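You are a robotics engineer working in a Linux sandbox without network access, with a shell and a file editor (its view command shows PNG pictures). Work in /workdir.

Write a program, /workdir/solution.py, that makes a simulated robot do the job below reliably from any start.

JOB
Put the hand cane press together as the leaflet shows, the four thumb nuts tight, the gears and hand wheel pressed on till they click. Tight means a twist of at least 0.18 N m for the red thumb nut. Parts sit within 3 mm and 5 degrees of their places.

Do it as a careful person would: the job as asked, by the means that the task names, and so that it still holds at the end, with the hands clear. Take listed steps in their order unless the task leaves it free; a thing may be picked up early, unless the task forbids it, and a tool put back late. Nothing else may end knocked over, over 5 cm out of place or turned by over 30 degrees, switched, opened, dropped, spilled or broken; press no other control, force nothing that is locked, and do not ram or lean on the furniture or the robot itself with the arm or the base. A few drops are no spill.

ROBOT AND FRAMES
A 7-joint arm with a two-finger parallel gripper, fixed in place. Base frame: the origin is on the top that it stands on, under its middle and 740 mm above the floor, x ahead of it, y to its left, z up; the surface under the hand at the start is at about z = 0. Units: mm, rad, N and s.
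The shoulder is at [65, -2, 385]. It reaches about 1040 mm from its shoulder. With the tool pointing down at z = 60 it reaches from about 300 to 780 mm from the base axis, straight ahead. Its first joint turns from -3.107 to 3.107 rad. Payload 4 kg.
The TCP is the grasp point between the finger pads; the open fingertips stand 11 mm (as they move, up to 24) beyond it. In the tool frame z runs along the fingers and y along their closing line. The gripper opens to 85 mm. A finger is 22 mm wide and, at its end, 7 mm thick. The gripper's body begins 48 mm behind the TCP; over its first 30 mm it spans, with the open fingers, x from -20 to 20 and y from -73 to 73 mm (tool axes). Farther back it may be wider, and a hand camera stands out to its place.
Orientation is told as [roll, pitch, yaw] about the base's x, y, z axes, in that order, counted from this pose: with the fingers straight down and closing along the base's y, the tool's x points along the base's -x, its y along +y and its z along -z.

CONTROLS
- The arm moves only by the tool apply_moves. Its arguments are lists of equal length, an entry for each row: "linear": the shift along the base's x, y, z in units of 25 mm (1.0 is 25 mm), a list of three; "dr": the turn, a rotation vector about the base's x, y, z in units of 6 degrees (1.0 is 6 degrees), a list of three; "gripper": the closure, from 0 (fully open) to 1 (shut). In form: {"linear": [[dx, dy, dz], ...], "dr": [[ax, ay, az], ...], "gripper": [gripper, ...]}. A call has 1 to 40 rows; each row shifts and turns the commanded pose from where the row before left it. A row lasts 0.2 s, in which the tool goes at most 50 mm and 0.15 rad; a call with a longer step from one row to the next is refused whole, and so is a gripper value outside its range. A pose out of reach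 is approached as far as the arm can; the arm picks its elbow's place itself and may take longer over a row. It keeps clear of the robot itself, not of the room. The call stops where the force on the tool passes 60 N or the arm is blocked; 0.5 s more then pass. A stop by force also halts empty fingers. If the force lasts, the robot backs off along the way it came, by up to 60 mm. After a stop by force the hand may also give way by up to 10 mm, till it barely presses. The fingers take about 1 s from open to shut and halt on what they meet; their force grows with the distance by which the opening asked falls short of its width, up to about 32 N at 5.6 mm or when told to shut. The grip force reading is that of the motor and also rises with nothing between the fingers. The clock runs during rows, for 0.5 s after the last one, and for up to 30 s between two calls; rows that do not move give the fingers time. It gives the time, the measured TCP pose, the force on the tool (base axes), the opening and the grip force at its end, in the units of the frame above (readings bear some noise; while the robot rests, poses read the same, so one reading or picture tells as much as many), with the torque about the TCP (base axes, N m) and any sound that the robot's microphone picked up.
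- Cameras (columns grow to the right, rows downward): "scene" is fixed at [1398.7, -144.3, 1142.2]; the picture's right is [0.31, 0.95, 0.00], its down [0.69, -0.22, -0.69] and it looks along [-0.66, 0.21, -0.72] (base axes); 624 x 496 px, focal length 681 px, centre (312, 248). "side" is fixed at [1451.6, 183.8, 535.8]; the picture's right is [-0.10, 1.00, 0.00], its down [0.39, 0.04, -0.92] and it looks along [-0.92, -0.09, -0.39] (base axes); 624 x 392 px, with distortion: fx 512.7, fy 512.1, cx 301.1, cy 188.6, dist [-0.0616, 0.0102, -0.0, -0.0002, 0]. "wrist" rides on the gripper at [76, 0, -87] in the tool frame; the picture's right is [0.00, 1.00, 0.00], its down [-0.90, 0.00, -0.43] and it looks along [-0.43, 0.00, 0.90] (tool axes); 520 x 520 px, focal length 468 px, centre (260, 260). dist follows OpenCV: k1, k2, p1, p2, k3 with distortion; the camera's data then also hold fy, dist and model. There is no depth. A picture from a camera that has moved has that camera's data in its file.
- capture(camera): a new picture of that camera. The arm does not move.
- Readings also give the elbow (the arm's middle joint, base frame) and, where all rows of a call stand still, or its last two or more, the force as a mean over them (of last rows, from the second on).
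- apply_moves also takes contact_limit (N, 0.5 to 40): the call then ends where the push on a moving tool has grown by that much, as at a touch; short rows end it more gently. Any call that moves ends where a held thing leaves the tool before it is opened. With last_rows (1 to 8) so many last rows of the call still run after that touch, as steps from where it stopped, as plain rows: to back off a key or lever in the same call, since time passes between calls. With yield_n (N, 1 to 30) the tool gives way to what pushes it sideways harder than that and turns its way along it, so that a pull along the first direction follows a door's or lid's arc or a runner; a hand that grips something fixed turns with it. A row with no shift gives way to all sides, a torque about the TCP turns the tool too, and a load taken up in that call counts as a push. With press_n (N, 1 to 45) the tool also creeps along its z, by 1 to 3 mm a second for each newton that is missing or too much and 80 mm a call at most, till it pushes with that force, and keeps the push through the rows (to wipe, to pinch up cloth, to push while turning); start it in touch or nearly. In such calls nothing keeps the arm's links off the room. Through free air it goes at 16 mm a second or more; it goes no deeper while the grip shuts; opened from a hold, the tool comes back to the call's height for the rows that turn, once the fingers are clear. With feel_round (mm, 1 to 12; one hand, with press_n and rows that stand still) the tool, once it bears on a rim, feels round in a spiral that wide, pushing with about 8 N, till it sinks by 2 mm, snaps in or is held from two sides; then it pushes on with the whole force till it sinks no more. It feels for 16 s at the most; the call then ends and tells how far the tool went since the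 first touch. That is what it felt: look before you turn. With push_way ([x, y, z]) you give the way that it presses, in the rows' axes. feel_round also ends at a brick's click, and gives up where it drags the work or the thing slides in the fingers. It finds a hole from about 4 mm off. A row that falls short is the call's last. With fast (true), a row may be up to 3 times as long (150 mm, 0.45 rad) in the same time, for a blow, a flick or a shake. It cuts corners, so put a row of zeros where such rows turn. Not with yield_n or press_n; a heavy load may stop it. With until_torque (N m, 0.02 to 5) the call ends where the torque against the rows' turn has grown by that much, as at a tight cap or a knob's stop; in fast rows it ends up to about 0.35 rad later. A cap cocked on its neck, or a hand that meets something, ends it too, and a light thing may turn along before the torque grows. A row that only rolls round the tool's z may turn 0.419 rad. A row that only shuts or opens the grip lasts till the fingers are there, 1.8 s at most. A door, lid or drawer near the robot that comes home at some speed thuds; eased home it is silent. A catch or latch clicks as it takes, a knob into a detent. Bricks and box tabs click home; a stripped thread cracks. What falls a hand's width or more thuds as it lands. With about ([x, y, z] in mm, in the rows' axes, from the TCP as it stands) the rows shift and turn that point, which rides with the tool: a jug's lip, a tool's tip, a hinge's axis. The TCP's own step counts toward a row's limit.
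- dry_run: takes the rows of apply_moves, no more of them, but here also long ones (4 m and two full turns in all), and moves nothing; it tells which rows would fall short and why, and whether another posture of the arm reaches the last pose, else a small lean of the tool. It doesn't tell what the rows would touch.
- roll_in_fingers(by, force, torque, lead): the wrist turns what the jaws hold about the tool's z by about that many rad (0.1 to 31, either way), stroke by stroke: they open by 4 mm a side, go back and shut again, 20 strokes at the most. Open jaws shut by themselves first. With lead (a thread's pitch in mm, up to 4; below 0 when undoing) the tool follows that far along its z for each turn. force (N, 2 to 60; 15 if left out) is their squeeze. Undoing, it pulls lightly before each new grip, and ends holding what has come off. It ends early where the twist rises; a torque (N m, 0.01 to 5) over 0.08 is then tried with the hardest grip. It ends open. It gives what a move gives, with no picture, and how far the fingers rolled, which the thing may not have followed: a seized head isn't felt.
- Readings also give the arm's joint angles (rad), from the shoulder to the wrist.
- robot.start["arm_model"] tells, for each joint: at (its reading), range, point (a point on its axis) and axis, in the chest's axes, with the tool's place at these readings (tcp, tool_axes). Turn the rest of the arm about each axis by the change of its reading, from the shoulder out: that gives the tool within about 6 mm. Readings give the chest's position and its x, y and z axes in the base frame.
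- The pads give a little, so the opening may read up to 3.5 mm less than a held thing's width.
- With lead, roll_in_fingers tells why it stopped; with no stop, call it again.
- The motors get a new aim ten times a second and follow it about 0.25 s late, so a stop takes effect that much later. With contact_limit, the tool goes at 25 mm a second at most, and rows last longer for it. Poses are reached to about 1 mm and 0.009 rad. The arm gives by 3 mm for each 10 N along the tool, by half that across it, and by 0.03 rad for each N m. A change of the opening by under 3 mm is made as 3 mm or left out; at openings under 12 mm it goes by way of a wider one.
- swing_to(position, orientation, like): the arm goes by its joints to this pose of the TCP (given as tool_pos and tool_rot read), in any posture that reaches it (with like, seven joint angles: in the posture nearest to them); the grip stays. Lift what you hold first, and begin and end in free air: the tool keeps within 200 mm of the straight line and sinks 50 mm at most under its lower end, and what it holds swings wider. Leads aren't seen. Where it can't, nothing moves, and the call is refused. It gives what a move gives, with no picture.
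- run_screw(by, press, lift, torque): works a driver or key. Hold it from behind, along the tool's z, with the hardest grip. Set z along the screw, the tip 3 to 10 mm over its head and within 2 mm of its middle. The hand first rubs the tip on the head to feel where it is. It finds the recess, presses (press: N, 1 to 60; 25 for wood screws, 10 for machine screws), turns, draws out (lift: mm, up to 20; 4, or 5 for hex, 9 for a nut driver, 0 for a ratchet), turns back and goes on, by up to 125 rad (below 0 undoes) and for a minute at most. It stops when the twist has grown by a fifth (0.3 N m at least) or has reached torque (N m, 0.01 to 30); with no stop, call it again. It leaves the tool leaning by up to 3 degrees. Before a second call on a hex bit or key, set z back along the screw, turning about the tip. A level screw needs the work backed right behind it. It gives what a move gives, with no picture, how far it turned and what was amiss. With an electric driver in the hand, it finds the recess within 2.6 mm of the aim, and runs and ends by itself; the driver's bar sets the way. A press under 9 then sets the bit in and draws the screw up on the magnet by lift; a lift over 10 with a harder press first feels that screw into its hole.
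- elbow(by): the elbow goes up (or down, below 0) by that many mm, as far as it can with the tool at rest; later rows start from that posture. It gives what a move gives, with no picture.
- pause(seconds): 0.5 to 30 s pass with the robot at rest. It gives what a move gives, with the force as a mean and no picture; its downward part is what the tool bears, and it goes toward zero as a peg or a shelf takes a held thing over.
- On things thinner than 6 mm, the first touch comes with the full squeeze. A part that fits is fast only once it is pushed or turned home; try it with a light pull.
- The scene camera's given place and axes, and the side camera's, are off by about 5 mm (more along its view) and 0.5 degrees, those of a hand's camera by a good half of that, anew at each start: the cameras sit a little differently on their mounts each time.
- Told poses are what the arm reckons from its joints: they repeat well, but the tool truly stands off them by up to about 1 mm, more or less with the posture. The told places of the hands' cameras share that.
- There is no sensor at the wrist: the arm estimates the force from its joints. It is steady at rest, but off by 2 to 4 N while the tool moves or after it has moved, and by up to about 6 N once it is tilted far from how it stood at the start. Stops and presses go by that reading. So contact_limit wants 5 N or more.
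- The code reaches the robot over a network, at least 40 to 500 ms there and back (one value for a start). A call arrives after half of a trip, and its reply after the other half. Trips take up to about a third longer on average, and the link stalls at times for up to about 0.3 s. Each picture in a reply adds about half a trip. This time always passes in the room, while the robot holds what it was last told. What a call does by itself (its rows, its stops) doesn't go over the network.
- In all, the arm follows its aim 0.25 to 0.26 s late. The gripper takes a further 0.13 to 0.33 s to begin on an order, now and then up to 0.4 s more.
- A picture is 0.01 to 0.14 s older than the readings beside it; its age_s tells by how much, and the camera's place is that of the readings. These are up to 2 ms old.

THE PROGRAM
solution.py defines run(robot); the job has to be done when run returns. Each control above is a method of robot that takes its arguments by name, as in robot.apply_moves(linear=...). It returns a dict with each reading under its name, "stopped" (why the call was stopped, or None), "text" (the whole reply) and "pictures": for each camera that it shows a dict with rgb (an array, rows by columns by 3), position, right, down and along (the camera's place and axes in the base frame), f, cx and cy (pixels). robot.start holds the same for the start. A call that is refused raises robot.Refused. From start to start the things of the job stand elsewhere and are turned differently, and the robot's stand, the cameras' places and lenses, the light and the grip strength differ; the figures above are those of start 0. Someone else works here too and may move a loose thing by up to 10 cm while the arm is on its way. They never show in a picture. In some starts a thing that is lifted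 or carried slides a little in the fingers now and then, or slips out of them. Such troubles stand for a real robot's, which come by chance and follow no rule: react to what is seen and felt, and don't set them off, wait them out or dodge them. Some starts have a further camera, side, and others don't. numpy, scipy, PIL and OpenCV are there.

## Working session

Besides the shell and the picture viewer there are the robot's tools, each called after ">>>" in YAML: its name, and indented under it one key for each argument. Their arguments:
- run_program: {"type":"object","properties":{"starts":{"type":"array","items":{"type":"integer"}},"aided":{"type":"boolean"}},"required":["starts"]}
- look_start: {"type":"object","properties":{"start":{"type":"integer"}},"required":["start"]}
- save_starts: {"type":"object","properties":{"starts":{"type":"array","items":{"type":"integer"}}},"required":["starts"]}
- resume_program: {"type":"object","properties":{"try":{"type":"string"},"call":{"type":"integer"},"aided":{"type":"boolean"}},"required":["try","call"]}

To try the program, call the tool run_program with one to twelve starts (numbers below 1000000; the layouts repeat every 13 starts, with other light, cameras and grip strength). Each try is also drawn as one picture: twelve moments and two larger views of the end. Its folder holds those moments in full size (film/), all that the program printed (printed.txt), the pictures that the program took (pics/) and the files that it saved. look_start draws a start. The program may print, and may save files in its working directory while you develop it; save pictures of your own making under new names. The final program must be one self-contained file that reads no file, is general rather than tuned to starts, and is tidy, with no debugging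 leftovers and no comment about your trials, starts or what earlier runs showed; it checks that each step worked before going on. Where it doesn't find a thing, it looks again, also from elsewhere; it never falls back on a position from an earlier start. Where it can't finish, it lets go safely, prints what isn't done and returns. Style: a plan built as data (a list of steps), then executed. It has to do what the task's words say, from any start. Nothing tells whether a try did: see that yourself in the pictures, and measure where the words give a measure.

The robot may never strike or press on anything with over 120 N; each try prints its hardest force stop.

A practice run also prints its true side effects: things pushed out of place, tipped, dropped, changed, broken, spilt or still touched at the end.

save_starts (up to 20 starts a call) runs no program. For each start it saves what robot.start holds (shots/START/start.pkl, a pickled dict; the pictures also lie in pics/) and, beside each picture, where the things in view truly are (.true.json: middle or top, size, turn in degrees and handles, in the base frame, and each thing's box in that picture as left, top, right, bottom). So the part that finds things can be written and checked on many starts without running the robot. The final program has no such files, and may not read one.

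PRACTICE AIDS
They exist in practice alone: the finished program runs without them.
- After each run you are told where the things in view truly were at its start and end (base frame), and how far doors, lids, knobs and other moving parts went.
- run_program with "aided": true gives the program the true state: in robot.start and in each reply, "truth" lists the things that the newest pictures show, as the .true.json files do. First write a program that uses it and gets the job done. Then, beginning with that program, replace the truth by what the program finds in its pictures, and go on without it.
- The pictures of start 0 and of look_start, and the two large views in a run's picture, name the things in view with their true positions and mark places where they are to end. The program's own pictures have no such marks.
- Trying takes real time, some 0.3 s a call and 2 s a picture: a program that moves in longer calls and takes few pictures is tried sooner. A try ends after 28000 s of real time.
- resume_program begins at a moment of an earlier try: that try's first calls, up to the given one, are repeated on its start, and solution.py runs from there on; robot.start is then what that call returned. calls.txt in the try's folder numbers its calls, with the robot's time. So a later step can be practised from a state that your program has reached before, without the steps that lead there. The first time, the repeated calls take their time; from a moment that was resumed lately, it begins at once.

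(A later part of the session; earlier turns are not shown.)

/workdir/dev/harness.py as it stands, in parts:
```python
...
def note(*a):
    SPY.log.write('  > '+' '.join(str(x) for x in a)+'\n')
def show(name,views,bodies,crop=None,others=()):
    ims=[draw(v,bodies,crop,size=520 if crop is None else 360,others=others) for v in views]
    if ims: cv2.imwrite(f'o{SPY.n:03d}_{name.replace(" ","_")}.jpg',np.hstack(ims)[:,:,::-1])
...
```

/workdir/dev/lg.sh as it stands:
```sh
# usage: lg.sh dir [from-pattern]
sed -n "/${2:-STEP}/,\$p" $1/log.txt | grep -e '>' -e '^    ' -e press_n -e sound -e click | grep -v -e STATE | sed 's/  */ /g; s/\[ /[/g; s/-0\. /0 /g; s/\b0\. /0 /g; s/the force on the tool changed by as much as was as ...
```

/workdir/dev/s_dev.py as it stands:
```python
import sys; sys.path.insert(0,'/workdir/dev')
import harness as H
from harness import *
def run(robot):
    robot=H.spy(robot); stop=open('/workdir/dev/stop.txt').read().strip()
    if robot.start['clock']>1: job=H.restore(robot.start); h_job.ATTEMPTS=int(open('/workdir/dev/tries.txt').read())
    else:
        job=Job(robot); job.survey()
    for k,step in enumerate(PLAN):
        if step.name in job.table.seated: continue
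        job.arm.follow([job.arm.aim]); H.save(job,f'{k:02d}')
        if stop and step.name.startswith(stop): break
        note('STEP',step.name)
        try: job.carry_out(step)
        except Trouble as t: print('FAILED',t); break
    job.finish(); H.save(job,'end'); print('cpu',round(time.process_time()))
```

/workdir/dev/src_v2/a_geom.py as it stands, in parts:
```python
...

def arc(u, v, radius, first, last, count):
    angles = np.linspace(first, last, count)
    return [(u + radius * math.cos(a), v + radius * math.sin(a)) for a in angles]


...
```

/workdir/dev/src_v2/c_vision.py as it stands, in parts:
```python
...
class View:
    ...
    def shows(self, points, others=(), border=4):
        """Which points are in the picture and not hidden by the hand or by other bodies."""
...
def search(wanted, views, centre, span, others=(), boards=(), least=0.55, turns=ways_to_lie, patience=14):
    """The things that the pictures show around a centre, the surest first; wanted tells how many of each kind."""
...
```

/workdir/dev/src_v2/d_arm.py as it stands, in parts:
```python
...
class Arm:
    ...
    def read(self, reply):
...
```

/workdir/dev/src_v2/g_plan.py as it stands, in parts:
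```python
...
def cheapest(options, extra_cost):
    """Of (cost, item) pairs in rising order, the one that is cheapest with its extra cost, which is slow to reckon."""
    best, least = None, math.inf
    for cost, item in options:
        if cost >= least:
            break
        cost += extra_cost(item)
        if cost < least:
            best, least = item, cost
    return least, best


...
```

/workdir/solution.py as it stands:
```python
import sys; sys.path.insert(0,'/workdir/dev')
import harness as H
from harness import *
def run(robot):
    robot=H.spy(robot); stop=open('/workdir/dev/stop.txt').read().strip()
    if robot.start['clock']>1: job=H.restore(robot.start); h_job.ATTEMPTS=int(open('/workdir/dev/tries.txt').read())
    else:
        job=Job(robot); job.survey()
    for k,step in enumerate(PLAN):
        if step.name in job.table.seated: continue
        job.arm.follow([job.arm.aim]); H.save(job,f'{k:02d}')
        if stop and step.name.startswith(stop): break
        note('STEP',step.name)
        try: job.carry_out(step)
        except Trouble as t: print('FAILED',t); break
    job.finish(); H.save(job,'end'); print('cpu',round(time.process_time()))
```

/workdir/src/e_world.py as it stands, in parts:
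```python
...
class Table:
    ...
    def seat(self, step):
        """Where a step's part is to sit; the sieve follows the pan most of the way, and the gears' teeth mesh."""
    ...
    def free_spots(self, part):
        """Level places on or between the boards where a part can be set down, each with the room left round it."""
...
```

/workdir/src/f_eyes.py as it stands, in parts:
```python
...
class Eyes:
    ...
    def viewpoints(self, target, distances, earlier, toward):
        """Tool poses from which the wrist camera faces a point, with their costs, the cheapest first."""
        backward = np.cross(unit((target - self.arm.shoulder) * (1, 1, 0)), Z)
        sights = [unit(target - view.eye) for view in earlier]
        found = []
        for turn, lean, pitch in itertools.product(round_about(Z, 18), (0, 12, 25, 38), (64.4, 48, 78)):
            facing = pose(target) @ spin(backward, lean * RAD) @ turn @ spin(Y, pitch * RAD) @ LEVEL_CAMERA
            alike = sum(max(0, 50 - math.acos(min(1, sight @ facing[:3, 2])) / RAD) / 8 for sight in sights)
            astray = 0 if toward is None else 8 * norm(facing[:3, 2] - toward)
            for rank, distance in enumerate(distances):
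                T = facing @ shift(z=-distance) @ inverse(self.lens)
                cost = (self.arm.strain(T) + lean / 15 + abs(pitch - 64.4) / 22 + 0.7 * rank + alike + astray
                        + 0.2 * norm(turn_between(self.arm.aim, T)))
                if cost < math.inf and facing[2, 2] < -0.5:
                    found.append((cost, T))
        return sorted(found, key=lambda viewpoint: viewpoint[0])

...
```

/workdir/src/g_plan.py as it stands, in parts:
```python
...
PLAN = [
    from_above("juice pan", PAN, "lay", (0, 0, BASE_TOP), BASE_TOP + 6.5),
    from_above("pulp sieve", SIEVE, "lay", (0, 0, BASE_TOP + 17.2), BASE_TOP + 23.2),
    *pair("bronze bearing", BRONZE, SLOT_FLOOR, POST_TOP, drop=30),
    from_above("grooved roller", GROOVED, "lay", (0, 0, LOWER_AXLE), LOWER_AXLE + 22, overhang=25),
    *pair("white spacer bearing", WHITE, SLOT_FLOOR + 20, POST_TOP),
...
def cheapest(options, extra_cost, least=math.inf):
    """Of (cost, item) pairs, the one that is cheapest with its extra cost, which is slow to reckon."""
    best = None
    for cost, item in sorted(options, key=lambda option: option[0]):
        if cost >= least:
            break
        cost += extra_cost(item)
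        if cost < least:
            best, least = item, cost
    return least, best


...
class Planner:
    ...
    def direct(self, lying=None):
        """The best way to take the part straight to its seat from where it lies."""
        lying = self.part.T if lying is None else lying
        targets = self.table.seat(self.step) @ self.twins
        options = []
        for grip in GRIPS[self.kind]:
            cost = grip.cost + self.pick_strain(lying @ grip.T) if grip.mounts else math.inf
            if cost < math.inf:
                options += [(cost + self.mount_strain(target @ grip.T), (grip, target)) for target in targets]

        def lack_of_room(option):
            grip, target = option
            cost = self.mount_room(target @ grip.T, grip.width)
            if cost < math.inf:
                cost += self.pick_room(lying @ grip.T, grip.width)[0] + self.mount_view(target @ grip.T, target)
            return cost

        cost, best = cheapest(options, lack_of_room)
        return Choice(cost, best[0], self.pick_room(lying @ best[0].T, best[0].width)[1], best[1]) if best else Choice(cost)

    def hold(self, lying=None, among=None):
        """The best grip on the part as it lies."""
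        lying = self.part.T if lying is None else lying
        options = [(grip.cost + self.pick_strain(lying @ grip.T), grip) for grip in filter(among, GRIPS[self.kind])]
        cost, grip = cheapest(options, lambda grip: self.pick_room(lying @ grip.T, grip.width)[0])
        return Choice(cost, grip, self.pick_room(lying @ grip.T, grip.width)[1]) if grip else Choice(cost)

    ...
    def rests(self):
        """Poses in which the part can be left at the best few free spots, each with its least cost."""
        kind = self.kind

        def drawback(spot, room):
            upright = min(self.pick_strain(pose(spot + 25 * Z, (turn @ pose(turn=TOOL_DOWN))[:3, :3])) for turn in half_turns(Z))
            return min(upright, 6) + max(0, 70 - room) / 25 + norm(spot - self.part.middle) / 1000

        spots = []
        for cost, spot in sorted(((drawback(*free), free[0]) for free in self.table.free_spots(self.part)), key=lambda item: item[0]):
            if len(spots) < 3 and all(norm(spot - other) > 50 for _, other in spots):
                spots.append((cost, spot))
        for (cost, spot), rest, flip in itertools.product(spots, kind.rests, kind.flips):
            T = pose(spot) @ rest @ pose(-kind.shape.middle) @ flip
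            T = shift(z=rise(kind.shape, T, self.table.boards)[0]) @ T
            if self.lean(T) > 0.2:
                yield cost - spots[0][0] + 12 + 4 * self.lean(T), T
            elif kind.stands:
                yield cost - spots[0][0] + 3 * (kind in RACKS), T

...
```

```bash
cd /workdir && python3 - <<'EOF'
f='src/g_plan.py'
s=open(f).read()
s=s.replace('''    """Of (cost, item) pairs, the one that is cheapest with its extra cost, which is slow to reckon."""
    best = None
    for cost, item in sorted(options, key=lambda option: option[0]):''','''    """Of (cost, item) pairs in rising order, the one that is cheapest with its extra cost, which is slow to reckon."""
    best = None
    for cost, item in options:''')
s=s.replace('cheapest(options, lack','cheapest(rising(options), lack').replace('cheapest(options, lambda','cheapest(rising(options), lambda')
s=s.replace('''for cost, spot in sorted(((drawback(*free), free[0]) for free in self.table.free_spots(self.part)), key=lambda item: item[0]):''','''for cost, spot in rising((drawback(spot, room), spot) for spot, room in self.table.free_spots(self.part)):''')
open(f,'w').write(s)
f='src/f_eyes.py'
s=open(f).read()
s=s.replace("return sorted(found, key=lambda viewpoint: viewpoint[0])","return rising(found)")
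open(f,'w').write(s)
f='src/a_geom.py'
s=open(f).read()
s=s.replace('''def arc(u, v''','''def rising(options):
    """(cost, item) pairs, the cheapest first."""
    return sorted(options, key=lambda option: option[0])


def arc(u, v''')
open(f,'w').write(s)
EOF
cat > dev/build.py <<'EOF'
"""Concatenates src into one file, without the note()/show() lines."""
import glob,re,sys,ast
HEAD='''"""Puts the hand cane press together as its leaflet shows.

The parts are found by fitting models of their edges to pictures of the wrist camera. PLAN lists the steps. For each
one the Job takes the part, regrips it by way of a free spot if need be, mounts it by sight and touch, and checks the
seat. After any trouble it frees the hand, looks at the table anew and tries the step again.
"""
'''
out=[HEAD]
for fn in sorted(glob.glob('/workdir/src/?_*.py')):
    lines=[l for l in open(fn).read().split('\n') if not l.endswith('# part') and not re.match(r'\s*(note|show)\(',l)]
    out.append('\n'.join(lines).strip('\n')+'\n')
s=out[0]+'\n'+'\n\n'.join(out[1:])
ast.parse(s); assert not re.search(r'\b(note|show)\(',s)
open(sys.argv[1] if len(sys.argv)>1 else '/workdir/final.py','w').write(s)
print(len(s.split('\n')),'lines; longest',max(map(len,s.split('\n'))))
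EOF
python3 dev/build.py && python3 -c "import final" && python3 -m pyflakes final.py 2>&1 | head; cp dev/s_dev.py solution.py; grep -n "STATE\|^#7[5-9] " runs/027_start9/log.txt | cut -c1-100; sed -n '815,820p' runs/027_start9/calls.txt | cut -c1-150
```

```text
2110 lines; longest 145
python3.13: No module named pyflakes
2:  > STATE 16
57:  > STATE 17
105:#75 t2424.0 apply_moves 2  p[657.0, -10.5, 261.1] f[1.6, 0.2, -1.4] gap84.8/0.2 J-0.023,1.049  {
106:#76 t2424.0 capture  {'camera': 'wrist'} 
109:#77 t2425.3 apply_moves 1  p[657.0, -10.5, 261.1] f[1.5, 0.1, -1.4] gap84.8/0.1 J-0.023,1.049  {
110:  > STATE 18
112:#78 t2426.2 apply_moves 1  p[657.0, -10.5, 261.1] f[1.5, 0.1, -1.3] gap84.8/0.1 J-0.023,1.049  {
113:#79 t2428.2 swing_to   p[830.7, 238.5, 200.5] f[1.2, -1.3, -2.1] gap84.8/0.0 J-0.042,1.396  
181:  > STATE end
815 2424.0 s apply_moves
816 2424.1 s capture
817 2425.3 s apply_moves
818 2426.2 s apply_moves
819 2428.2 s swing_to
820 2429.2 s apply_moves
```

>>> run_program:
  starts: [26,27,28,29,30,31]

```text
start 26: the program ran to its end; ended at 3015 s after 926 calls; force stops 0; side effects: none; picture: runs/028_start26/film.png
truly, at the start (base frame, mm): green cane press frame middle [498.0, 237.0, 95.0], turned -107.0 degrees; steel juice pan middle [708.0, -159.0, 20.0], turned 64.0 degrees; pulp sieve middle [561.0, -38.0, 19.0], turned 135.0 degrees; bronze bearing middle [771.0, -71.0, 18.0], turned 135.0 degrees; white spacer bearing middle [732.0, -32.0, 31.0], turned 135.0 degrees; black pressure bearing middle [693.0, 7.0, 27.0], turned 135.0 degrees; green yoke middle [680.0, 69.0, 14.0], turned 135.0 degrees; bronze bearing middle [609.0, 122.0, 14.0], turned -69.0 degrees; white spacer bearing middle [785.0, 21.0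, 31.0], turned 135.0 degrees; black pressure bearing middle [763.0, 77.0, 27.0], turned 30.0 degrees; green yoke middle [710.0, 180.0, 6.0], turned -131.0 degrees; grooved short roller middle [228.0, 345.0, 30.0], turned -136.0 degrees; fluted long roller middle [167.0, 299.0, 30.0], turned -134.0 degrees; red thumb nut middle [255.0, 417.0, 16.0], turned -111.0 degrees; red thumb nut middle [410.0, 376.0, 16.0], turned -24.0 degrees; red thumb nut middle [347.0, 534.0, 11.0], turned 180.0 degrees
truly, at the end (base frame, mm): green cane press frame middle [498.0, 237.0, 95.0], turned -107.0 degrees; steel juice pan middle [497.0, 237.0, 28.0], turned -106.0 degrees; pulp sieve middle [498.0, 238.0, 44.0], turned 73.0 degrees; bronze bearing middle [517.0, 299.0, 75.0], turned -107.0 degrees; white spacer bearing middle [480.0, 176.0, 108.0], turned -107.0 degrees; black pressure bearing middle [480.0, 176.0, 150.0], turned -106.0 degrees; green yoke middle [479.0, 177.0, 174.0], turned -106.0 degrees; bronze bearing middle [480.0, 176.0, 75.0], turned 73.0 degrees; white spacer bearing middle [517.0, 299.0, 108.0], turned -107.0 degrees; black pressure bearing middle [517.0, 299.0, 150.0], turned 73.0 degrees; green yoke middle [516.0, 299.0, 174.0], turned 73.0 degrees; grooved short roller middle [496.0, 230.0, 84.0], turned 157.0 degrees; fluted long roller middle [493.0, 219.0, 130.0], turned 164.0 degrees; red thumb nut middle [454.0, 184.0, 187.0], turned -139.0 degrees; red thumb nut middle [491.0, 307.0, 187.0], turned -54.0 degrees; red thumb nut middle [542.0, 291.0, 187.0], turned 54.0 degrees
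thumb nut 2: the part does not go in
The press is put together.
cpu 185

start 27: the program ran to its end; ended at 3624 s after 1129 calls; force stops 0; side effects: none; picture: runs/028_start27/film.png
truly, at the start (base frame, mm): green cane press frame middle [338.0, -288.0, 95.0], turned 112.0 degrees; steel juice pan middle [-60.0, -244.0, 20.0], turned -95.0 degrees; pulp sieve middle [127.0, -220.0, 19.0], turned 0.0 degrees; bronze bearing middle [-45.0, -345.0, 18.0], turned 0.0 degrees; white spacer bearing middle [10.0, -345.0, 31.0], turned 0.0 degrees; black pressure bearing middle [65.0, -345.0, 27.0], turned 0.0 degrees; green yoke middle [118.0, -380.0, 14.0], turned 0.0 degrees; bronze bearing middle [-45.0, -420.0, 18.0], turned 0.0 degrees; white spacer bearing middle [10.0, -420.0, 31.0], turned 0.0 degrees; black pressure bearing middle [65.0, -420.0, 27.0], turned 0.0 degrees; green yoke middle [172.0, -380.0, 14.0], turned 0.0 degrees; grooved short roller middle [629.0, -243.0, 30.0], turned 90.0 degrees; fluted long roller middle [638.0, -168.0, 30.0], turned 92.0 degrees; red thumb nut middle [502.0, -401.0, 12.0], turned 61.0 degrees; red thumb nut middle [570.0, -424.0, 16.0], turned -1.0 degrees; red thumb nut middle [697.0, -479.0, 8.0], turned -121.0 degrees
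truly, at the end (base frame, mm): green cane press frame middle [338.0, -288.0, 95.0], turned 112.0 degrees; steel juice pan middle [339.0, -288.0, 28.0], turned 113.0 degrees; pulp sieve middle [340.0, -288.0, 44.0], turned 113.0 degrees; bronze bearing middle [363.0, -347.0, 75.0], turned -68.0 degrees; white spacer bearing middle [363.0, -348.0, 108.0], turned 112.0 degrees; black pressure bearing middle [363.0, -348.0, 150.0], turned -68.0 degrees; green yoke middle [363.0, -348.0, 174.0], turned 113.0 degrees; bronze bearing middle [314.0, -229.0, 75.0], turned 112.0 degrees; white spacer bearing middle [314.0, -229.0, 108.0], turned 113.0 degrees; black pressure bearing middle [314.0, -229.0, 150.0], turned -67.0 degrees; green yoke middle [315.0, -230.0, 174.0], turned -68.0 degrees; grooved short roller middle [335.0, -280.0, 84.0], turned 23.0 degrees; fluted long roller middle [332.0, -271.0, 130.0], turned -157.0 degrees; red thumb nut middle [338.0, -358.0, 187.0], turned 93.0 degrees; red thumb nut middle [289.0, -239.0, 187.0], turned 66.0 degrees; red thumb nut middle [339.0, -219.0, 187.0], turned -53.0 degrees
thumb nut 3: the part does not go in
thumb nut 4: no free path
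thumb nut 4: no free path
thumb nut 4: no free path
thumb nut 4: no free path
The press is put together.
cpu 275

start 28: the program ran to its end; ended at 2833 s after 922 calls; force stops 0; side effects: none; picture: runs/028_start28/film.png
truly, at the start (base frame, mm): green cane press frame middle [577.0, -86.0, 95.0], turned -42.0 degrees; steel juice pan middle [255.0, -269.0, 20.0], turned 45.0 degrees; pulp sieve middle [351.0, -172.0, 19.0], turned 45.0 degrees; bronze bearing middle [294.0, -379.0, 18.0], turned 7.0 degrees; white spacer bearing middle [330.0, -331.0, 31.0], turned 129.0 degrees; black pressure bearing middle [396.0, -304.0, 27.0], turned 45.0 degrees; green yoke middle [437.0, -284.0, 14.0], turned 55.0 degrees; bronze bearing middle [458.0, -198.0, 18.0], turned -25.0 degrees; white spacer bearing middle [420.0, -413.0, 31.0], turned 113.0 degrees; black pressure bearing middle [449.0, -357.0, 27.0], turned 45.0 degrees; green yoke middle [581.0, -289.0, 11.0], turned -107.0 degrees; grooved short roller middle [734.0, 161.0, 30.0], turned 134.0 degrees; fluted long roller middle [688.0, 222.0, 30.0], turned 137.0 degrees; red thumb nut middle [849.0, 86.0, 16.0], turned -102.0 degrees; red thumb nut middle [809.0, 137.0, 16.0], turned 107.0 degrees; red thumb nut middle [785.0, -76.0, 9.0], turned -54.0 degrees
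truly, at the end (base frame, mm): green cane press frame middle [577.0, -86.0, 95.0], turned -42.0 degrees; steel juice pan middle [577.0, -88.0, 28.0], turned -42.0 degrees; pulp sieve middle [578.0, -87.0, 44.0], turned 138.0 degrees; bronze bearing middle [529.0, -42.0, 75.0], turned 138.0 degrees; white spacer bearing middle [529.0, -43.0, 108.0], turned 138.0 degrees; black pressure bearing middle [529.0, -43.0, 150.0], turned -42.0 degrees; green yoke middle [530.0, -43.0, 174.0], turned -42.0 degrees; bronze bearing middle [624.0, -129.0, 75.0], turned 138.0 degrees; white spacer bearing middle [624.0, -129.0, 108.0], turned -43.0 degrees; black pressure bearing middle [624.0, -129.0, 150.0], turned -43.0 degrees; green yoke middle [625.0, -128.0, 174.0], turned -42.0 degrees; grooved short roller middle [583.0, -92.0, 84.0], turned -139.0 degrees; fluted long roller middle [589.0, -98.0, 130.0], turned -142.0 degrees; red thumb nut middle [606.0, -149.0, 187.0], turned -119.0 degrees; red thumb nut middle [511.0, -63.0, 187.0], turned -18.0 degrees; red thumb nut middle [642.0, -109.0, 187.0], turned -56.0 degrees
thumb nut 3: the part is no longer where it was
The press is put together.
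cpu 239

start 29: the program ran to its end; ended at 3037 s after 982 calls; force stops 0; side effects: cp wheel on the floor; picture: runs/028_start29/film.png
truly, at the start (base frame, mm): green cane press frame middle [506.0, 0.0, 95.0], turned -56.0 degrees; steel juice pan middle [255.0, -198.0, 20.0], turned 45.0 degrees; pulp sieve middle [351.0, -101.0, 19.0], turned 45.0 degrees; bronze bearing middle [303.0, -324.0, 18.0], turned -60.0 degrees; white spacer bearing middle [357.0, -272.0, 31.0], turned 45.0 degrees; black pressure bearing middle [396.0, -233.0, 27.0], turned 45.0 degrees; green yoke middle [418.0, -165.0, 14.0], turned 139.0 degrees; bronze bearing middle [372.0, -389.0, 18.0], turned -94.0 degrees; white spacer bearing middle [410.0, -325.0, 31.0], turned 45.0 degrees; black pressure bearing middle [449.0, -286.0, 27.0], turned 45.0 degrees; green yoke middle [482.0, -219.0, 14.0], turned 98.0 degrees; grooved short roller middle [734.0, 232.0, 30.0], turned 134.0 degrees; fluted long roller middle [688.0, 293.0, 30.0], turned 136.0 degrees; red thumb nut middle [900.0, 127.0, 16.0], turned -29.0 degrees; red thumb nut middle [774.0, 64.0, 16.0], turned -145.0 degrees; red thumb nut middle [710.0, 85.0, 16.0], turned -46.0 degrees
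truly, at the end (base frame, mm): green cane press frame middle [506.0, 0.0, 95.0], turned -56.0 degrees; steel juice pan middle [506.0, 0.0, 28.0], turned 125.0 degrees; pulp sieve middle [507.0, 0.0, 44.0], turned 124.0 degrees; bronze bearing middle [470.0, 54.0, 75.0], turned 124.0 degrees; white spacer bearing middle [470.0, 53.0, 108.0], turned 124.0 degrees; black pressure bearing middle [470.0, 53.0, 150.0], turned 124.0 degrees; green yoke middle [470.0, 53.0, 174.0], turned -56.0 degrees; bronze bearing middle [542.0, -53.0, 75.0], turned 124.0 degrees; white spacer bearing middle [542.0, -53.0, 108.0], turned -56.0 degrees; black pressure bearing middle [542.0, -53.0, 150.0], turned -56.0 degrees; green yoke middle [542.0, -53.0, 174.0], turned -56.0 degrees; grooved short roller middle [511.0, -7.0, 84.0], turned -151.0 degrees; fluted long roller middle [515.0, -14.0, 130.0], turned 39.0 degrees; red thumb nut middle [493.0, 68.0, 187.0], turned 29.0 degrees; red thumb nut middle [448.0, 38.0, 187.0], turned -131.0 degrees; red thumb nut middle [565.0, -38.0, 187.0], turned -60.0 degrees
hand wheel: the part is not in its seat
hand wheel: the part is not to be seen
hand wheel: the part is not to be seen
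hand wheel: the part is not to be seen
hand wheel: the part is not to be seen
hand wheel: the part is not to be seen
FAILED gave up on the hand wheel
not done: hand wheel
cpu 241

start 30: the program ran to its end; ended at 2892 s after 912 calls; force stops 0; side effects: none; picture: runs/028_start30/film.png
truly, at the start (base frame, mm): green cane press frame middle [578.0, -53.0, 95.0], turned -129.0 degrees; steel juice pan middle [187.0, -261.0, 20.0], turned 10.0 degrees; pulp sieve middle [357.0, -104.0, 19.0], turned 151.0 degrees; bronze bearing middle [284.0, -359.0, 18.0], turned 99.0 degrees; white spacer bearing middle [322.0, -307.0, 31.0], turned 45.0 degrees; black pressure bearing middle [368.0, -278.0, 27.0], turned -159.0 degrees; green yoke middle [423.0, -256.0, 14.0], turned 45.0 degrees; bronze bearing middle [347.0, -416.0, 18.0], turned 128.0 degrees; white spacer bearing middle [375.0, -360.0, 31.0], turned 45.0 degrees; black pressure bearing middle [414.0, -322.0, 27.0], turned 45.0 degrees; green yoke middle [513.0, -234.0, 12.0], turned 169.0 degrees; grooved short roller middle [699.0, 197.0, 30.0], turned 134.0 degrees; fluted long roller middle [653.0, 257.0, 30.0], turned 136.0 degrees; red thumb nut middle [775.0, -37.0, 9.0], turned -34.0 degrees; red thumb nut middle [767.0, 70.0, 16.0], turned 45.0 degrees; red thumb nut middle [790.0, 128.0, 16.0], turned 28.0 degrees
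truly, at the end (base frame, mm): green cane press frame middle [578.0, -53.0, 95.0], turned -129.0 degrees; steel juice pan middle [579.0, -53.0, 28.0], turned 52.0 degrees; pulp sieve middle [580.0, -52.0, 44.0], turned 52.0 degrees; bronze bearing middle [618.0, -3.0, 75.0], turned -129.0 degrees; white spacer bearing middle [618.0, -3.0, 108.0], turned 51.0 degrees; black pressure bearing middle [618.0, -3.0, 150.0], turned -129.0 degrees; green yoke middle [618.0, -3.0, 174.0], turned -128.0 degrees; bronze bearing middle [538.0, -103.0, 75.0], turned -129.0 degrees; white spacer bearing middle [538.0, -104.0, 108.0], turned 51.0 degrees; black pressure bearing middle [538.0, -103.0, 150.0], turned 52.0 degrees; green yoke middle [538.0, -104.0, 174.0], turned -129.0 degrees; grooved short roller middle [573.0, -60.0, 84.0], turned 135.0 degrees; fluted long roller middle [568.0, -66.0, 130.0], turned -21.0 degrees; red thumb nut middle [639.0, -20.0, 187.0], turned -102.0 degrees; red thumb nut middle [559.0, -120.0, 187.0], turned 132.0 degrees; red thumb nut middle [517.0, -86.0, 187.0], turned -163.0 degrees
yoke on the far side: the part is no longer where it was
The press is put together.
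cpu 176

start 31: the program ran to its end; ended at 3650 s after 1241 calls; force stops 0; side effects: none; picture: runs/028_start31/film.png
truly, at the start (base frame, mm): green cane press frame middle [416.0, 415.0, 95.0], turned -175.0 degrees; steel juice pan middle [270.0, 40.0, 20.0], turned 90.0 degrees; pulp sieve middle [264.0, 229.0, 19.0], turned 105.0 degrees; bronze bearing middle [376.0, -12.0, 18.0], turned 179.0 degrees; white spacer bearing middle [426.0, 279.0, 11.0], turned -7.0 degrees; black pressure bearing middle [367.0, 115.0, 27.0], turned -159.0 degrees; green yoke middle [430.0, 168.0, 14.0], turned 90.0 degrees; bronze bearing middle [443.0, 4.0, 18.0], turned 92.0 degrees; white spacer bearing middle [470.0, 60.0, 31.0], turned 90.0 degrees; black pressure bearing middle [458.0, 128.0, 27.0], turned 69.0 degrees; green yoke middle [530.0, 137.0, 11.0], turned 23.0 degrees; grooved short roller middle [305.0, 683.0, 30.0], turned 179.0 degrees; fluted long roller middle [230.0, 694.0, 30.0], turned -179.0 degrees; red thumb nut middle [401.0, 697.0, 16.0], turned -13.0 degrees; red thumb nut middle [329.0, 541.0, 8.0], turned -41.0 degrees; red thumb nut middle [464.0, 598.0, 16.0], turned -172.0 degrees
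truly, at the end (base frame, mm): green cane press frame middle [416.0, 415.0, 95.0], turned -175.0 degrees; steel juice pan middle [418.0, 415.0, 28.0], turned 5.0 degrees; pulp sieve middle [418.0, 415.0, 44.0], turned -175.0 degrees; bronze bearing middle [481.0, 420.0, 75.0], turned 5.0 degrees; white spacer bearing middle [481.0, 421.0, 108.0], turned 5.0 degrees; black pressure bearing middle [481.0, 420.0, 150.0], turned -175.0 degrees; green yoke middle [480.0, 421.0, 174.0], turned 4.0 degrees; bronze bearing middle [353.0, 409.0, 75.0], turned -175.0 degrees; white spacer bearing middle [353.0, 410.0, 108.0], turned -175.0 degrees; black pressure bearing middle [353.0, 410.0, 150.0], turned 5.0 degrees; green yoke middle [353.0, 410.0, 174.0], turned -176.0 degrees; grooved short roller middle [409.0, 414.0, 84.0], turned 89.0 degrees; fluted long roller middle [400.0, 413.0, 130.0], turned 94.0 degrees; red thumb nut middle [350.0, 436.0, 187.0], turned 172.0 degrees; red thumb nut middle [355.0, 382.0, 187.0], turned -40.0 degrees; red thumb nut middle [478.0, 447.0, 187.0], turned 85.0 degrees
white spacer bearing on the far side: the part is not to be seen
white spacer bearing on the far side: the part is not to be seen
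hand wheel: the part is not in its seat
hand wheel: the part cannot be gripped
hand wheel: the part is not to be seen
hand wheel: the part cannot be gripped
hand wheel: the part cannot be gripped
hand wheel: the part cannot be gripped
FAILED gave up on the hand wheel
not done: hand wheel
cpu 451
```

```bash
cd /workdir; for s in 26 27 28 29 30 31; do echo "== $s"; bash dev/lg.sh runs/028_start$s "STEP hand wheel" 200 | head -24; done
```

```text
== 26
 > STEP hand wheel
 > search [('hand wheel', 1.02, [247.0, 503.4, 66.1, -0.1, 0.1, 135.1])] 1.4s
 > choice 0.0 inf
 > pick 33 0.0 [0 0 -1.]
 > hover 1.05 [-0.36 0.09 -0.04 0 0 0 ]
 > gripped 16.0 14.8 [0.23 0.17 0 0 0 0 ]
 > sight 1.1 [-0.56 0.07 0.01 0 0 0 ] 0.0 [0.232 -0.255 0.091 0 0 0 ]
 > sight 1.08 [-0.47 -0.57 -0.16 0 0 0 ] 0.0 [-0.064 -0.198 0.043 0 0 0 ]
 > entry [0.21 -0.25 -0.07 0 0 0 ]
 > entered None 12.1 lead 20
 > shoved 12 -4.5 False
 > shoved 21 -5.4 False
 > pulled -5.6 0.3660940564938459
 > register 1.0 [-0.208 0.164 0.142 0.001 0.002 0.002]
 > check 1.0 [-1.1 0 0.4] 1.7 False
 > shoved 12 -0.7 True
 > register 0.98 [0.455 -0.189 0.088 0 -0.001 -0.002]
 > check 1.02 [-2.1 0.3 0.4] 1.3 True
 > pick 33 0.0 [0.02 -0.01 -1. ]
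 > hover 1.01 [-0.89 -0.06 0.67 -0.01 0 0 ]
 > gripped 16.0 14.8 [0.14 -0.18 0.22 0 0 0 ]
 > pulled back [-1.4 2.7 1. ]
 > register 1.02 [-0.253 0.003 0.058 0 0.002 0.002]
 > check 1.01 [0.6 -0.1 1.1] 1.8 True
== 27
 > STEP hand wheel
 > search [('hand wheel', 1.05, [729.1, -364.9, 66.0, -0.0, 0.1, 1.2])] 1.3s
 > choice 1.13 inf
 > pick 33 0.5 [0.31 0.01 -0.95]
 > hover 1.08 [0.03 -0.21 -0.34 0 0 0 ]
 > gripped 15.7 14.8 [0.06 -0.11 -0.7 0 0 0 ]
 > sight 1.14 [0.06 -0.32 0.3 0 0 0 ] 0.0 [0 0 0 0 0 0.]
 > sight 1.14 [0.01 0.05 -0.03 0 0 0 ] 0.0 [0 0 0 0 0 0.]
 > entry [0.22 0.32 -0.15 0 0 0 ]
 > entered None 12.6 lead 20
 > shoved 12 -4.5 False
 > shoved 21 -5.8 False
 > pulled -6.0 1.6379653392819475
 > register 1.0 [-0.234 -0.137 0.103 0 0.001 -0.002]
 > check 0.93 [-0.9 0.2 0.5] 0.8 False
 > shoved 12 -2.2 True
 > register 1.0 [0.098 0.092 0.186 0.001 0.001 0 ]
 > check 0.94 [-2.3 0.2 0.8] 1.0 True
 > pick 33 0.0 [0.02 0.01 -1. ]
 > hover 1.0 [-0.38 0.23 0.21 0 0 0 ]
 > gripped 16.0 14.8 [-0.09 0.15 -0.12 0 0 0 ]
 > pulled back [-0.2 -1.8 -1.1]
 > register 1.01 [0.138 0.093 0.141 0.001 0.001 0 ]
 > check 0.94 [-0.4 0 0.8] 1.0 True
== 28
 > STEP hand wheel
 > search [('hand wheel', 1.07, [890.6, 140.9, 65.8, 0.1, -0.0, 44.8])] 1.3s
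 > choice 2.33 inf
 > pick 33 1.1 [0.5 0.5 -0.71]
 > hover 0.92 [-0.87 -0.68 0.22 0 0 0 ]
 > gripped 15.2 14.8 [0.2 -0.2 -0.19 0 -0.01 0 ]
 > sight 0.87 [0.53 0.21 0.18 0 -0.01 0 ] 0.0 [0 0 0 0 0 0.]
 > sight 0.87 [-0.33 -0.19 2.09 0 0.02 0 ] 0.0 [-0.274 0 0.006 0 0 0.001]
 > entry [0.48 -0.72 -0.34 0 0 0 ]
 > entered None 15.1 lead 20
 > shoved 12 -4.9 False
 > shoved 21 -5.0 False
 > pulled -5.9 5.40018266053226
 > register 0.95 [-0.189 -0.163 0.355 -0.003 0.001 0.002]
 > check 0.96 [-1. -1. -0.2] 0.6 False
 > shoved 12 -0.8 True
 > register 0.96 [0.012 0.195 0.297 0 0.001 -0.002]
 > check 0.98 [-2. -1.3 0.3] 0.9 True
 > pick 33 0.0 [0.01 0.01 -1. ]
 > hover 0.95 [0.07 -0.04 0.8 0 0 0 ]
 > gripped 16.0 14.8 [0.07 0.33 0.27 0 0 0 ]
 > pulled back [-2.9 0.2 0.8]
 > register 0.97 [0.05 -0.07 0.306 0.001 0.001 0 ]
 > check 0.97 [-0.6 -1. 0.3] 0.3 True
== 29
 > STEP hand wheel
 > search [('hand wheel', 1.09, [889.0, 214.2, 65.9, 0.1, 0.1, 45.1])] 1.3s
 > choice 2.64 inf
 > pick 33 1.1 [0.5 0.5 -0.71]
 > hover 0.87 [-0.22 -1.05 0.78 0 0 0 ]
 > gripped 15.7 14.8 [0.3 0.29 -0.45 0 0 0 ]
 > sight 0.9 [-0.29 -0.6 1.63 0 0.01 0 ] 0.0 [0 0 0 0 0 0.]
 > sight 0.9 [0.13 -0.22 0.17 0 0 0 ] 0.0 [-0.23 0 0.002 0 0 0.004]
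 > entry [0.6 -0.02 0.49 0 -0.01 0 ]
 > entered None 15.3 lead 20
 > shoved 12 -10.8 False
 > shoved 21 -16.5 False
 > pulled -16.0 1.5616529881353305
 > register 0.97 [-0.015 -0.064 0.127 0 -0.001 0.001]
 > TROUBLE the part is not in its seat [521. -132. 248.]
 > frame 1.01 [-0.2 -0.06 0.15 0 0 0 ]
 > register 0.99 [0.116 0.411 0.137 -0.001 0.002 -0.003]
 > search [('board', 1.15, [773.5, 203.2, -1.7, -0.0, 0.0, 45.1]), ('board', 1.12, [363.2, -208.5, -1.8, 0.0, 0.1, 45.1])] 4.4s
 > search ('NONE', ['hand wheel']) 3.3s
 > search ('NONE', []) 0.0s
 > search ('NONE', []) 0.0s
 > search ('NONE', []) 0.0s
 > search ('NONE', []) 0.0s
 > search ('NONE', []) 0.0s
== 30
 > STEP hand wheel
 > search [('hand wheel', 1.07, [856.2, 177.4, 66.2, -0.1, 0.0, 45.2])] 1.3s
 > choice 1.66 inf
 > pick 33 0.9 [0.41 0.42 -0.81]
 > hover 0.96 [0.07 -0.4 0.23 0 0.01 0 ]
 > gripped 15.6 14.8 [0.32 0.1 0.43 0 0 0 ]
 > sight 0.89 [-11.52 0.89 -0.29 0 0.19 0 ] 0.0 [0 0 0 0 0 0.]
 > sight 0.88 [-0.13 0.2 -0.37 0 0 0 ] 0.0 [0 0 0 0 0 0.]
 > entry [0.46 0.28 -0.06 0 0 0 ]
 > entered None 11.9 lead 20
 > shoved 12 -1.8 False
 > shoved 21 -3.7 False
 > pulled -4.1 1.9600673113681253
 > register 0.93 [-0.084 -0.221 0.091 0 0.002 -0.002]
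 > check 0.95 [8.5 -0.4 -0.9] 7.0 False
 > shoved 12 -1.5 True
 > register 0.97 [0.031 0.028 0.148 0 0.001 0 ]
 > check 0.96 [-2.3 0.7 0.5] 94.4 True
 > register 0.98 [0.028 -0.107 -0.028 0.002 0.001 0 ]
 > check 0.94 [-2.2 0.6 0.9] 5.5 True
== 31
 > STEP hand wheel
 > search [('hand wheel', 1.09, [429.1, 780.6, 65.8, 0.1, 0.1, 90.2])] 1.4s
 > choice 2.8 inf
 > pick 33 1.1 [0 0.71 -0.71]
 > hover 0.87 [-0.32 0.01 0.51 0 0 0 ]
 > gripped 15.2 14.8 [-0.12 -0.02 -0.07 0 0 0 ]
 > sight 0.97 [0.31 0.05 2.25 0 0 -0.01] 0.0 [0 0 0 0 0 0.]
 > sight 0.95 [-0.19 0.3 0.16 0 0 0 ] 0.0 [-1.098 -0.013 0.023 0 0 0.027]
 > entry [0.44 -0.44 0.37 0 0 0 ]
 > entered stopped in row 4: TOUCH 17.1 lead 20
 > shoved 12 8.8 False
 > shoved 21 -18.0 False
 > pulled -18.1 -2.544069493338147
 > register 1.04 [-0.299 0.312 -0.228 -0.001 0.001 0.001]
 > TROUBLE the part is not in its seat [291. 468. 248.]
 > frame 1.01 [0.29 0.17 -0.01 0 0 0 ]
 > register 1.05 [-0.347 -0.189 -0.231 -0.002 0 0 ]
 > search [('board', 1.14, [354.5, 109.9, -2.1, 0.1, -0.1, 90.1]), ('board', 1.13, [354.3, 691.6, -1.3, -0.0, -0.0, 90.1])] 4.6s
 > search [('hand wheel', 0.66, [227.0, 353.6, 11.6, -85.6, -89.5, 55.0])] 5.4s
 > search ('NONE', []) 0.0s
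 > search ('NONE', []) 0.0s
 > search ('NONE', []) 0.0s
 > search ('NONE', []) 0.0s
 > search ('NONE', []) 0.0s
```

```bash
cd /workdir && for s in 26 27 28 29 30 31; do d=runs/028_start$s; ls -l --time-style=full-iso $d/solution.py $d/film.png $(ls $d/state_*_00.pkl $d/state_*_end.pkl) | awk '{print $7,$9}' | sed 's/\.[0-9]* / /' | tr '\n' ' '; echo; done; grep -c capture runs/028_start*/log.txt; uptime; free -m
```

```text
00:00:00 runs/028_start26/film.png 03:09:28 runs/028_start26/solution.py 03:13:30 runs/028_start26/state_058_00.pkl 04:09:46 runs/028_start26/state_907_end.pkl 
00:00:00 runs/028_start27/film.png 03:09:41 runs/028_start27/solution.py 03:13:29 runs/028_start27/state_053_00.pkl 04:16:26 runs/028_start27/state_1109_end.pkl 
00:00:00 runs/028_start28/film.png 03:09:28 runs/028_start28/solution.py 03:13:22 runs/028_start28/state_055_00.pkl 04:05:32 runs/028_start28/state_918_end.pkl 
00:00:00 runs/028_start29/film.png 03:09:41 runs/028_start29/solution.py 03:14:07 runs/028_start29/state_053_00.pkl 04:08:26 runs/028_start29/state_982_end.pkl 
00:00:00 runs/028_start30/film.png 03:09:28 runs/028_start30/solution.py 03:13:03 runs/028_start30/state_054_00.pkl 04:05:15 runs/028_start30/state_912_end.pkl 
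00:00:00 runs/028_start31/film.png 03:09:28 runs/028_start31/solution.py 03:12:58 runs/028_start31/state_052_00.pkl 04:19:00 runs/028_start31/state_1241_end.pkl 
runs/028_start26/log.txt:175
runs/028_start27/log.txt:227
runs/028_start28/log.txt:180
runs/028_start29/log.txt:208
runs/028_start30/log.txt:179
runs/028_start31/log.txt:280
 07:13:38 up 11:04,  0 users,  load average: 0.04, 0.01, 0.00
               total        used        free      shared  buff/cache   available
Mem:            3984         280        3787          13          80        3703
Swap:              0           0           0
```

```bash
cd /workdir && ls runs/028_start29 | tail -40 | tr '\n' ' '; echo; grep -n -A22 "STEP hand wheel" runs/028_start29/log.txt | tail -3 | cut -c1-200; sed -n '/STEP hand wheel/,$p' runs/028_start29/log.txt | sed -n '24,48p' | cut -c1-260; echo; sed -n '/STEP hand wheel/,$p' runs/028_start31/log.txt | sed -n '24,48p' | cut -c1-260
```

```text
o685_sight.jpg o702_check.jpg o711_brass_gear.jpg o711_hand_wheel.jpg o724_sight.jpg o727_sight.jpg o741_check.jpg o751_black_gear.jpg o751_hand_wheel.jpg o764_sight.jpg o767_sight.jpg o779_check.jpg o787_hand_wheel.jpg o800_sight.jpg o803_sight.jpg o817_check.jpg o835_check.jpg pics printed.txt solution.py state_053_00.pkl state_090_01.pkl state_127_02.pkl state_165_03.pkl state_202_04.pkl state_238_05.pkl state_276_06.pkl state_311_07.pkl state_345_08.pkl state_379_09.pkl state_415_10.pkl state_449_11.pkl state_483_12.pkl state_524_13.pkl state_566_14.pkl state_635_15.pkl state_703_16.pkl state_742_17.pkl state_780_18.pkl state_982_end.pkl 
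1130-#795 t2479.2 apply_moves 6  p[901.7, 224.6, 172.9] f[-1.0, 0.8, -0.3] gap15.7/37.6 J0.03,1.187  
1131-#796 t2481.2 apply_moves 6  p[901.5, 225.0, 309.2] f[-1.3, 0.8, -1.2] gap15.7/37.6 J0.105,0.963  
1132-#797 t2486.8 swing_to   p[743.0, 6.2, 246.7] f[0.7, 0.7, -1.7] gap15.7/38.0 J-0.009,-0.532  
#798 t2491.9 swing_to   p[598.6, -137.0, 309.6] f[0.1, -0.4, -2.0] gap15.7/37.6 J0.014,-1.986  
#799 t2493.8 apply_moves 6  p[598.0, -136.4, 192.2] f[0.0, 0.6, -0.2] gap15.7/37.7 J0.134,-2.484  
#800 t2493.8 capture  {'camera': 'wrist'} 
  > sight 0.9 [-0.29 -0.6   1.63  0.    0.01 -0.  ] 0.0 [0. 0. 0. 0. 0. 0.]
#801 t2495.1 apply_moves 1  p[599.4, -136.3, 190.8] f[1.7, -1.1, -0.9] gap15.7/38.0 J0.138,-2.498  
#802 t2496.6 apply_moves 4 {'contact_limit': 10} p[587.3, -119.4, 191.0] f[1.2, -0.9, -2.2] gap15.7/37.7 J0.126,-2.534  
#803 t2496.6 capture  {'camera': 'wrist'} 
  > sight 0.9 [ 0.13 -0.22  0.17 -0.    0.   -0.  ] 0.0 [-0.23   0.     0.002  0.     0.     0.004]
#804 t2498.2 apply_moves 2  p[586.5, -117.1, 191.9] f[0.4, -0.8, -1.1] gap15.7/38.1 J0.124,-2.531  
  > entry [ 0.6  -0.02  0.49 -0.   -0.01  0.  ]
#805 t2499.7 apply_moves 4 {'contact_limit': 7} p[581.5, -110.7, 194.0] f[3.7, -3.7, 1.1] gap15.7/38.1 J0.124,-2.564  
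  > entered None 15.3 lead 20
#806 t2502.1 apply_moves 9 {'contact_limit': 12} p[567.8, -88.5, 193.9] f[1.6, -3.3, 5.0] gap15.7/37.7 J0.106,-2.608  
  > shoved 12 -10.8 False
#807 t2503.4 apply_moves 3 {'contact_limit': 21} p[564.3, -84.0, 193.2] f[2.8, -2.6, 2.3] gap15.7/37.8 J0.101,-2.615  
  > shoved 21 -16.5 False
#808 t2505.0 apply_moves 4  p[564.2, -84.6, 192.6] f[1.6, -0.8, -0.7] gap15.7/37.9 J0.101,-2.613  
  > pulled -16.0 1.5616529881353305
#809 t2506.3 apply_moves 1  p[564.4, -84.4, 193.6] f[0.9, 1.2, 0.3] gap26.3/0.1 J0.101,-2.608  {'mean force': [1.01, 0.68, -0.1]}
#810 t2508.5 apply_moves 4  p[598.3, -135.5, 191.7] f[0.5, -0.3, 0.4] gap26.3/0.0 J0.143,-2.536  {'heard': 'thud, thud'}
#811 t2510.4 apply_moves 1  p[598.2, -135.7, 191.3] f[0.5, -0.2, 0.4] gap85.1/0.0 J0.143,-2.536  {'mean force': [0.47, -0.19, 0.44]}
#812 t2517.3 swing_to   p[589.0, -110.1, 261.0] f[-0.8, -0.3, -0.7] gap85.1/0.1 J0.007,-0.492  
#813 t2518.4 apply_moves 2  p[589.0, -110.0, 261.0] f[-0.8, -0.3, -0.7] gap85.1/0.1 J0.007,-0.492  {'mean force': [-0.78, -0.26, -0.71]}
#814 t2518.4 capture  {'camera': 'wrist'} 
#815 t2523.3 swing_to   p[520.7, -132.2, 248.6] f[-1.0, -0.5, 0.9] gap85.1/0.0 J0.035,-1.703  

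#973 t2882.6 swing_to   p[250.4, 401.5, 424.2] f[2.8, -1.4, -2.4] gap15.2/44.0 J-0.068,2.344  
#974 t2885.0 apply_moves 9  p[250.5, 401.7, 191.4] f[2.7, -2.5, -0.6] gap15.2/44.2 J-0.061,2.599  
#975 t2885.0 capture  {'camera': 'wrist'} 
  > sight 0.97 [ 0.31  0.05  2.25  0.    0.   -0.01] 0.0 [0. 0. 0. 0. 0. 0.]
#976 t2886.0 apply_moves 1  p[251.4, 401.2, 189.7] f[1.4, -2.5, -1.5] gap15.2/43.5 J-0.061,2.604  
#977 t2887.6 apply_moves 5 {'contact_limit': 10} p[271.9, 402.5, 189.6] f[0.2, -2.3, -1.2] gap15.2/43.5 J-0.061,2.602  
#978 t2887.6 capture  {'camera': 'wrist'} 
  > sight 0.95 [-0.19  0.3   0.16  0.    0.   -0.  ] 0.0 [-1.098 -0.013  0.023  0.     0.     0.027]
#979 t2888.8 apply_moves 2  p[272.9, 403.0, 190.5] f[-0.1, -2.0, -1.5] gap15.2/43.8 J-0.061,2.602  
  > entry [ 0.44 -0.44  0.37  0.   -0.   -0.  ]
#980 t2890.5 apply_moves 4 {'contact_limit': 7} p[278.9, 403.8, 191.5] f[-0.6, -2.2, -0.8] gap15.2/43.5 J-0.045,2.609 stopped in row 4: the force on the tool changed by as much as was asked; the commanded pose now lies on the row's line, as far along as the to
  > entered stopped in row 4: the force on the tool changed by as much as was asked; the commanded pose now lies on the row's line, as far along as the tool got 17.1 lead 20
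#981 t2892.4 apply_moves 11 {'contact_limit': 12} p[287.0, 406.3, 194.7] f[2.4, -1.4, -2.4] gap15.6/43.9 J-0.054,2.606 stopped in row 6: the force on the tool changed by as much as was asked; the commanded pose now lies on the row's line, as far along as the t
  > shoved 12 8.8 False
#982 t2895.0 apply_moves 10 {'contact_limit': 21} p[313.6, 409.8, 198.4] f[-0.9, -0.1, 5.3] gap15.6/43.1 J-0.059,2.595  
  > shoved 21 -18.0 False
#983 t2896.8 apply_moves 6  p[313.7, 410.5, 202.5] f[2.7, -1.7, -2.9] gap15.6/43.9 J-0.068,2.592  
  > pulled -18.1 -2.544069493338147
#984 t2898.0 apply_moves 1  p[313.7, 410.6, 202.7] f[2.7, -1.9, -0.9] gap26.4/0.0 J-0.068,2.592  {'mean force': [2.71, -1.84, -1.55]}
#985 t2899.6 apply_moves 5  p[251.2, 402.7, 194.0] f[1.3, -1.2, 1.2] gap26.4/0.1 J-0.07,2.608  
#986 t2901.4 apply_moves 1  p[251.0, 402.7, 193.8] f[1.3, -1.2, 1.2] gap85.2/0.1 J-0.07,2.608  {'mean force': [1.31, -1.18, 1.23]}
#987 t2904.0 swing_to   p[278.0, 396.1, 261.3] f[3.1, -1.9, 0.8] gap85.2/0.0 J-0.016,2.414  
#988 t2905.0 apply_moves 2  p[278.0, 396.1, 260.9] f[3.0, -1.9, 0.8] gap85.2/0.1 J-0.016,2.414  {'mean force': [3.04, -1.94, 0.87]}
#989 t2905.0 capture  {'camera': 'wrist'} 
#990 t2911.6 swing_to   p[291.5, 467.9, 247.9] f[2.8, -1.6, 0.2] gap85.2/0.0 J0.007,0.51  
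```

```bash
cd /workdir && cat dev/mont.py | head -20; python3 dev/mont.py runs/028_start29/o803_sight.jpg runs/028_start31/o978_sight.jpg $(ls runs/028_start26/o*_sight.jpg | tail -1) $(ls runs/028_start30/o*_sight.jpg | tail -1) -c 2 -s 1.3; ls runs/028_start29/pics | sed -n '1,4p;165,175p'
```

```text
import sys,cv2,numpy as np
def mont(files,cols,out,scale=1,rot=False,crop=None,label=True):
    ims=[]
    for f in files:
        i=cv2.imread(f)
        if crop: i=i[crop[1]:crop[3],crop[0]:crop[2]]
        if rot: i=i[::-1,::-1]
        i=cv2.resize(i,None,fx=scale,fy=scale,interpolation=cv2.INTER_CUBIC if scale>1 else cv2.INTER_AREA)
        if label: cv2.putText(i,f.split('/')[-1][:-4],(3,12),0,0.45,(0,255,255),1)
        ims.append(i)
    h=max(i.shape[0] for i in ims); w=max(i.shape[1] for i in ims)
    rows=(len(ims)+cols-1)//cols
    o=np.zeros((rows*h,cols*w,3),np.uint8)
    for k,i in enumerate(ims): o[k//cols*h:k//cols*h+i.shape[0],k%cols*w:k%cols*w+i.shape[1]]=i
    cv2.imwrite(out,o)
if __name__=='__main__':
    import argparse
    p=argparse.ArgumentParser(); p.add_argument('f',nargs='+'); p.add_argument('-c',type=int,default=3); p.add_argument('-s',type=float,default=1); p.add_argument('-r',action='store_true'); p.add_argument('-o',default='/workdir/v/a.png'); p.add_argument('--crop')
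    a=p.parse_args(); mont(a.f,a.c,a.o,a.s,a.r,[int(x) for x in a.crop.split(',')] if a.crop else None)
000_scene.json
000_scene.png
000_side.json
000_side.png
350_wrist.json
350_wrist.png
355_wrist.json
355_wrist.png
359_wrist.json
359_wrist.png
363_wrist.json
363_wrist.png
371_wrist.json
371_wrist.png
374_wrist.json
```

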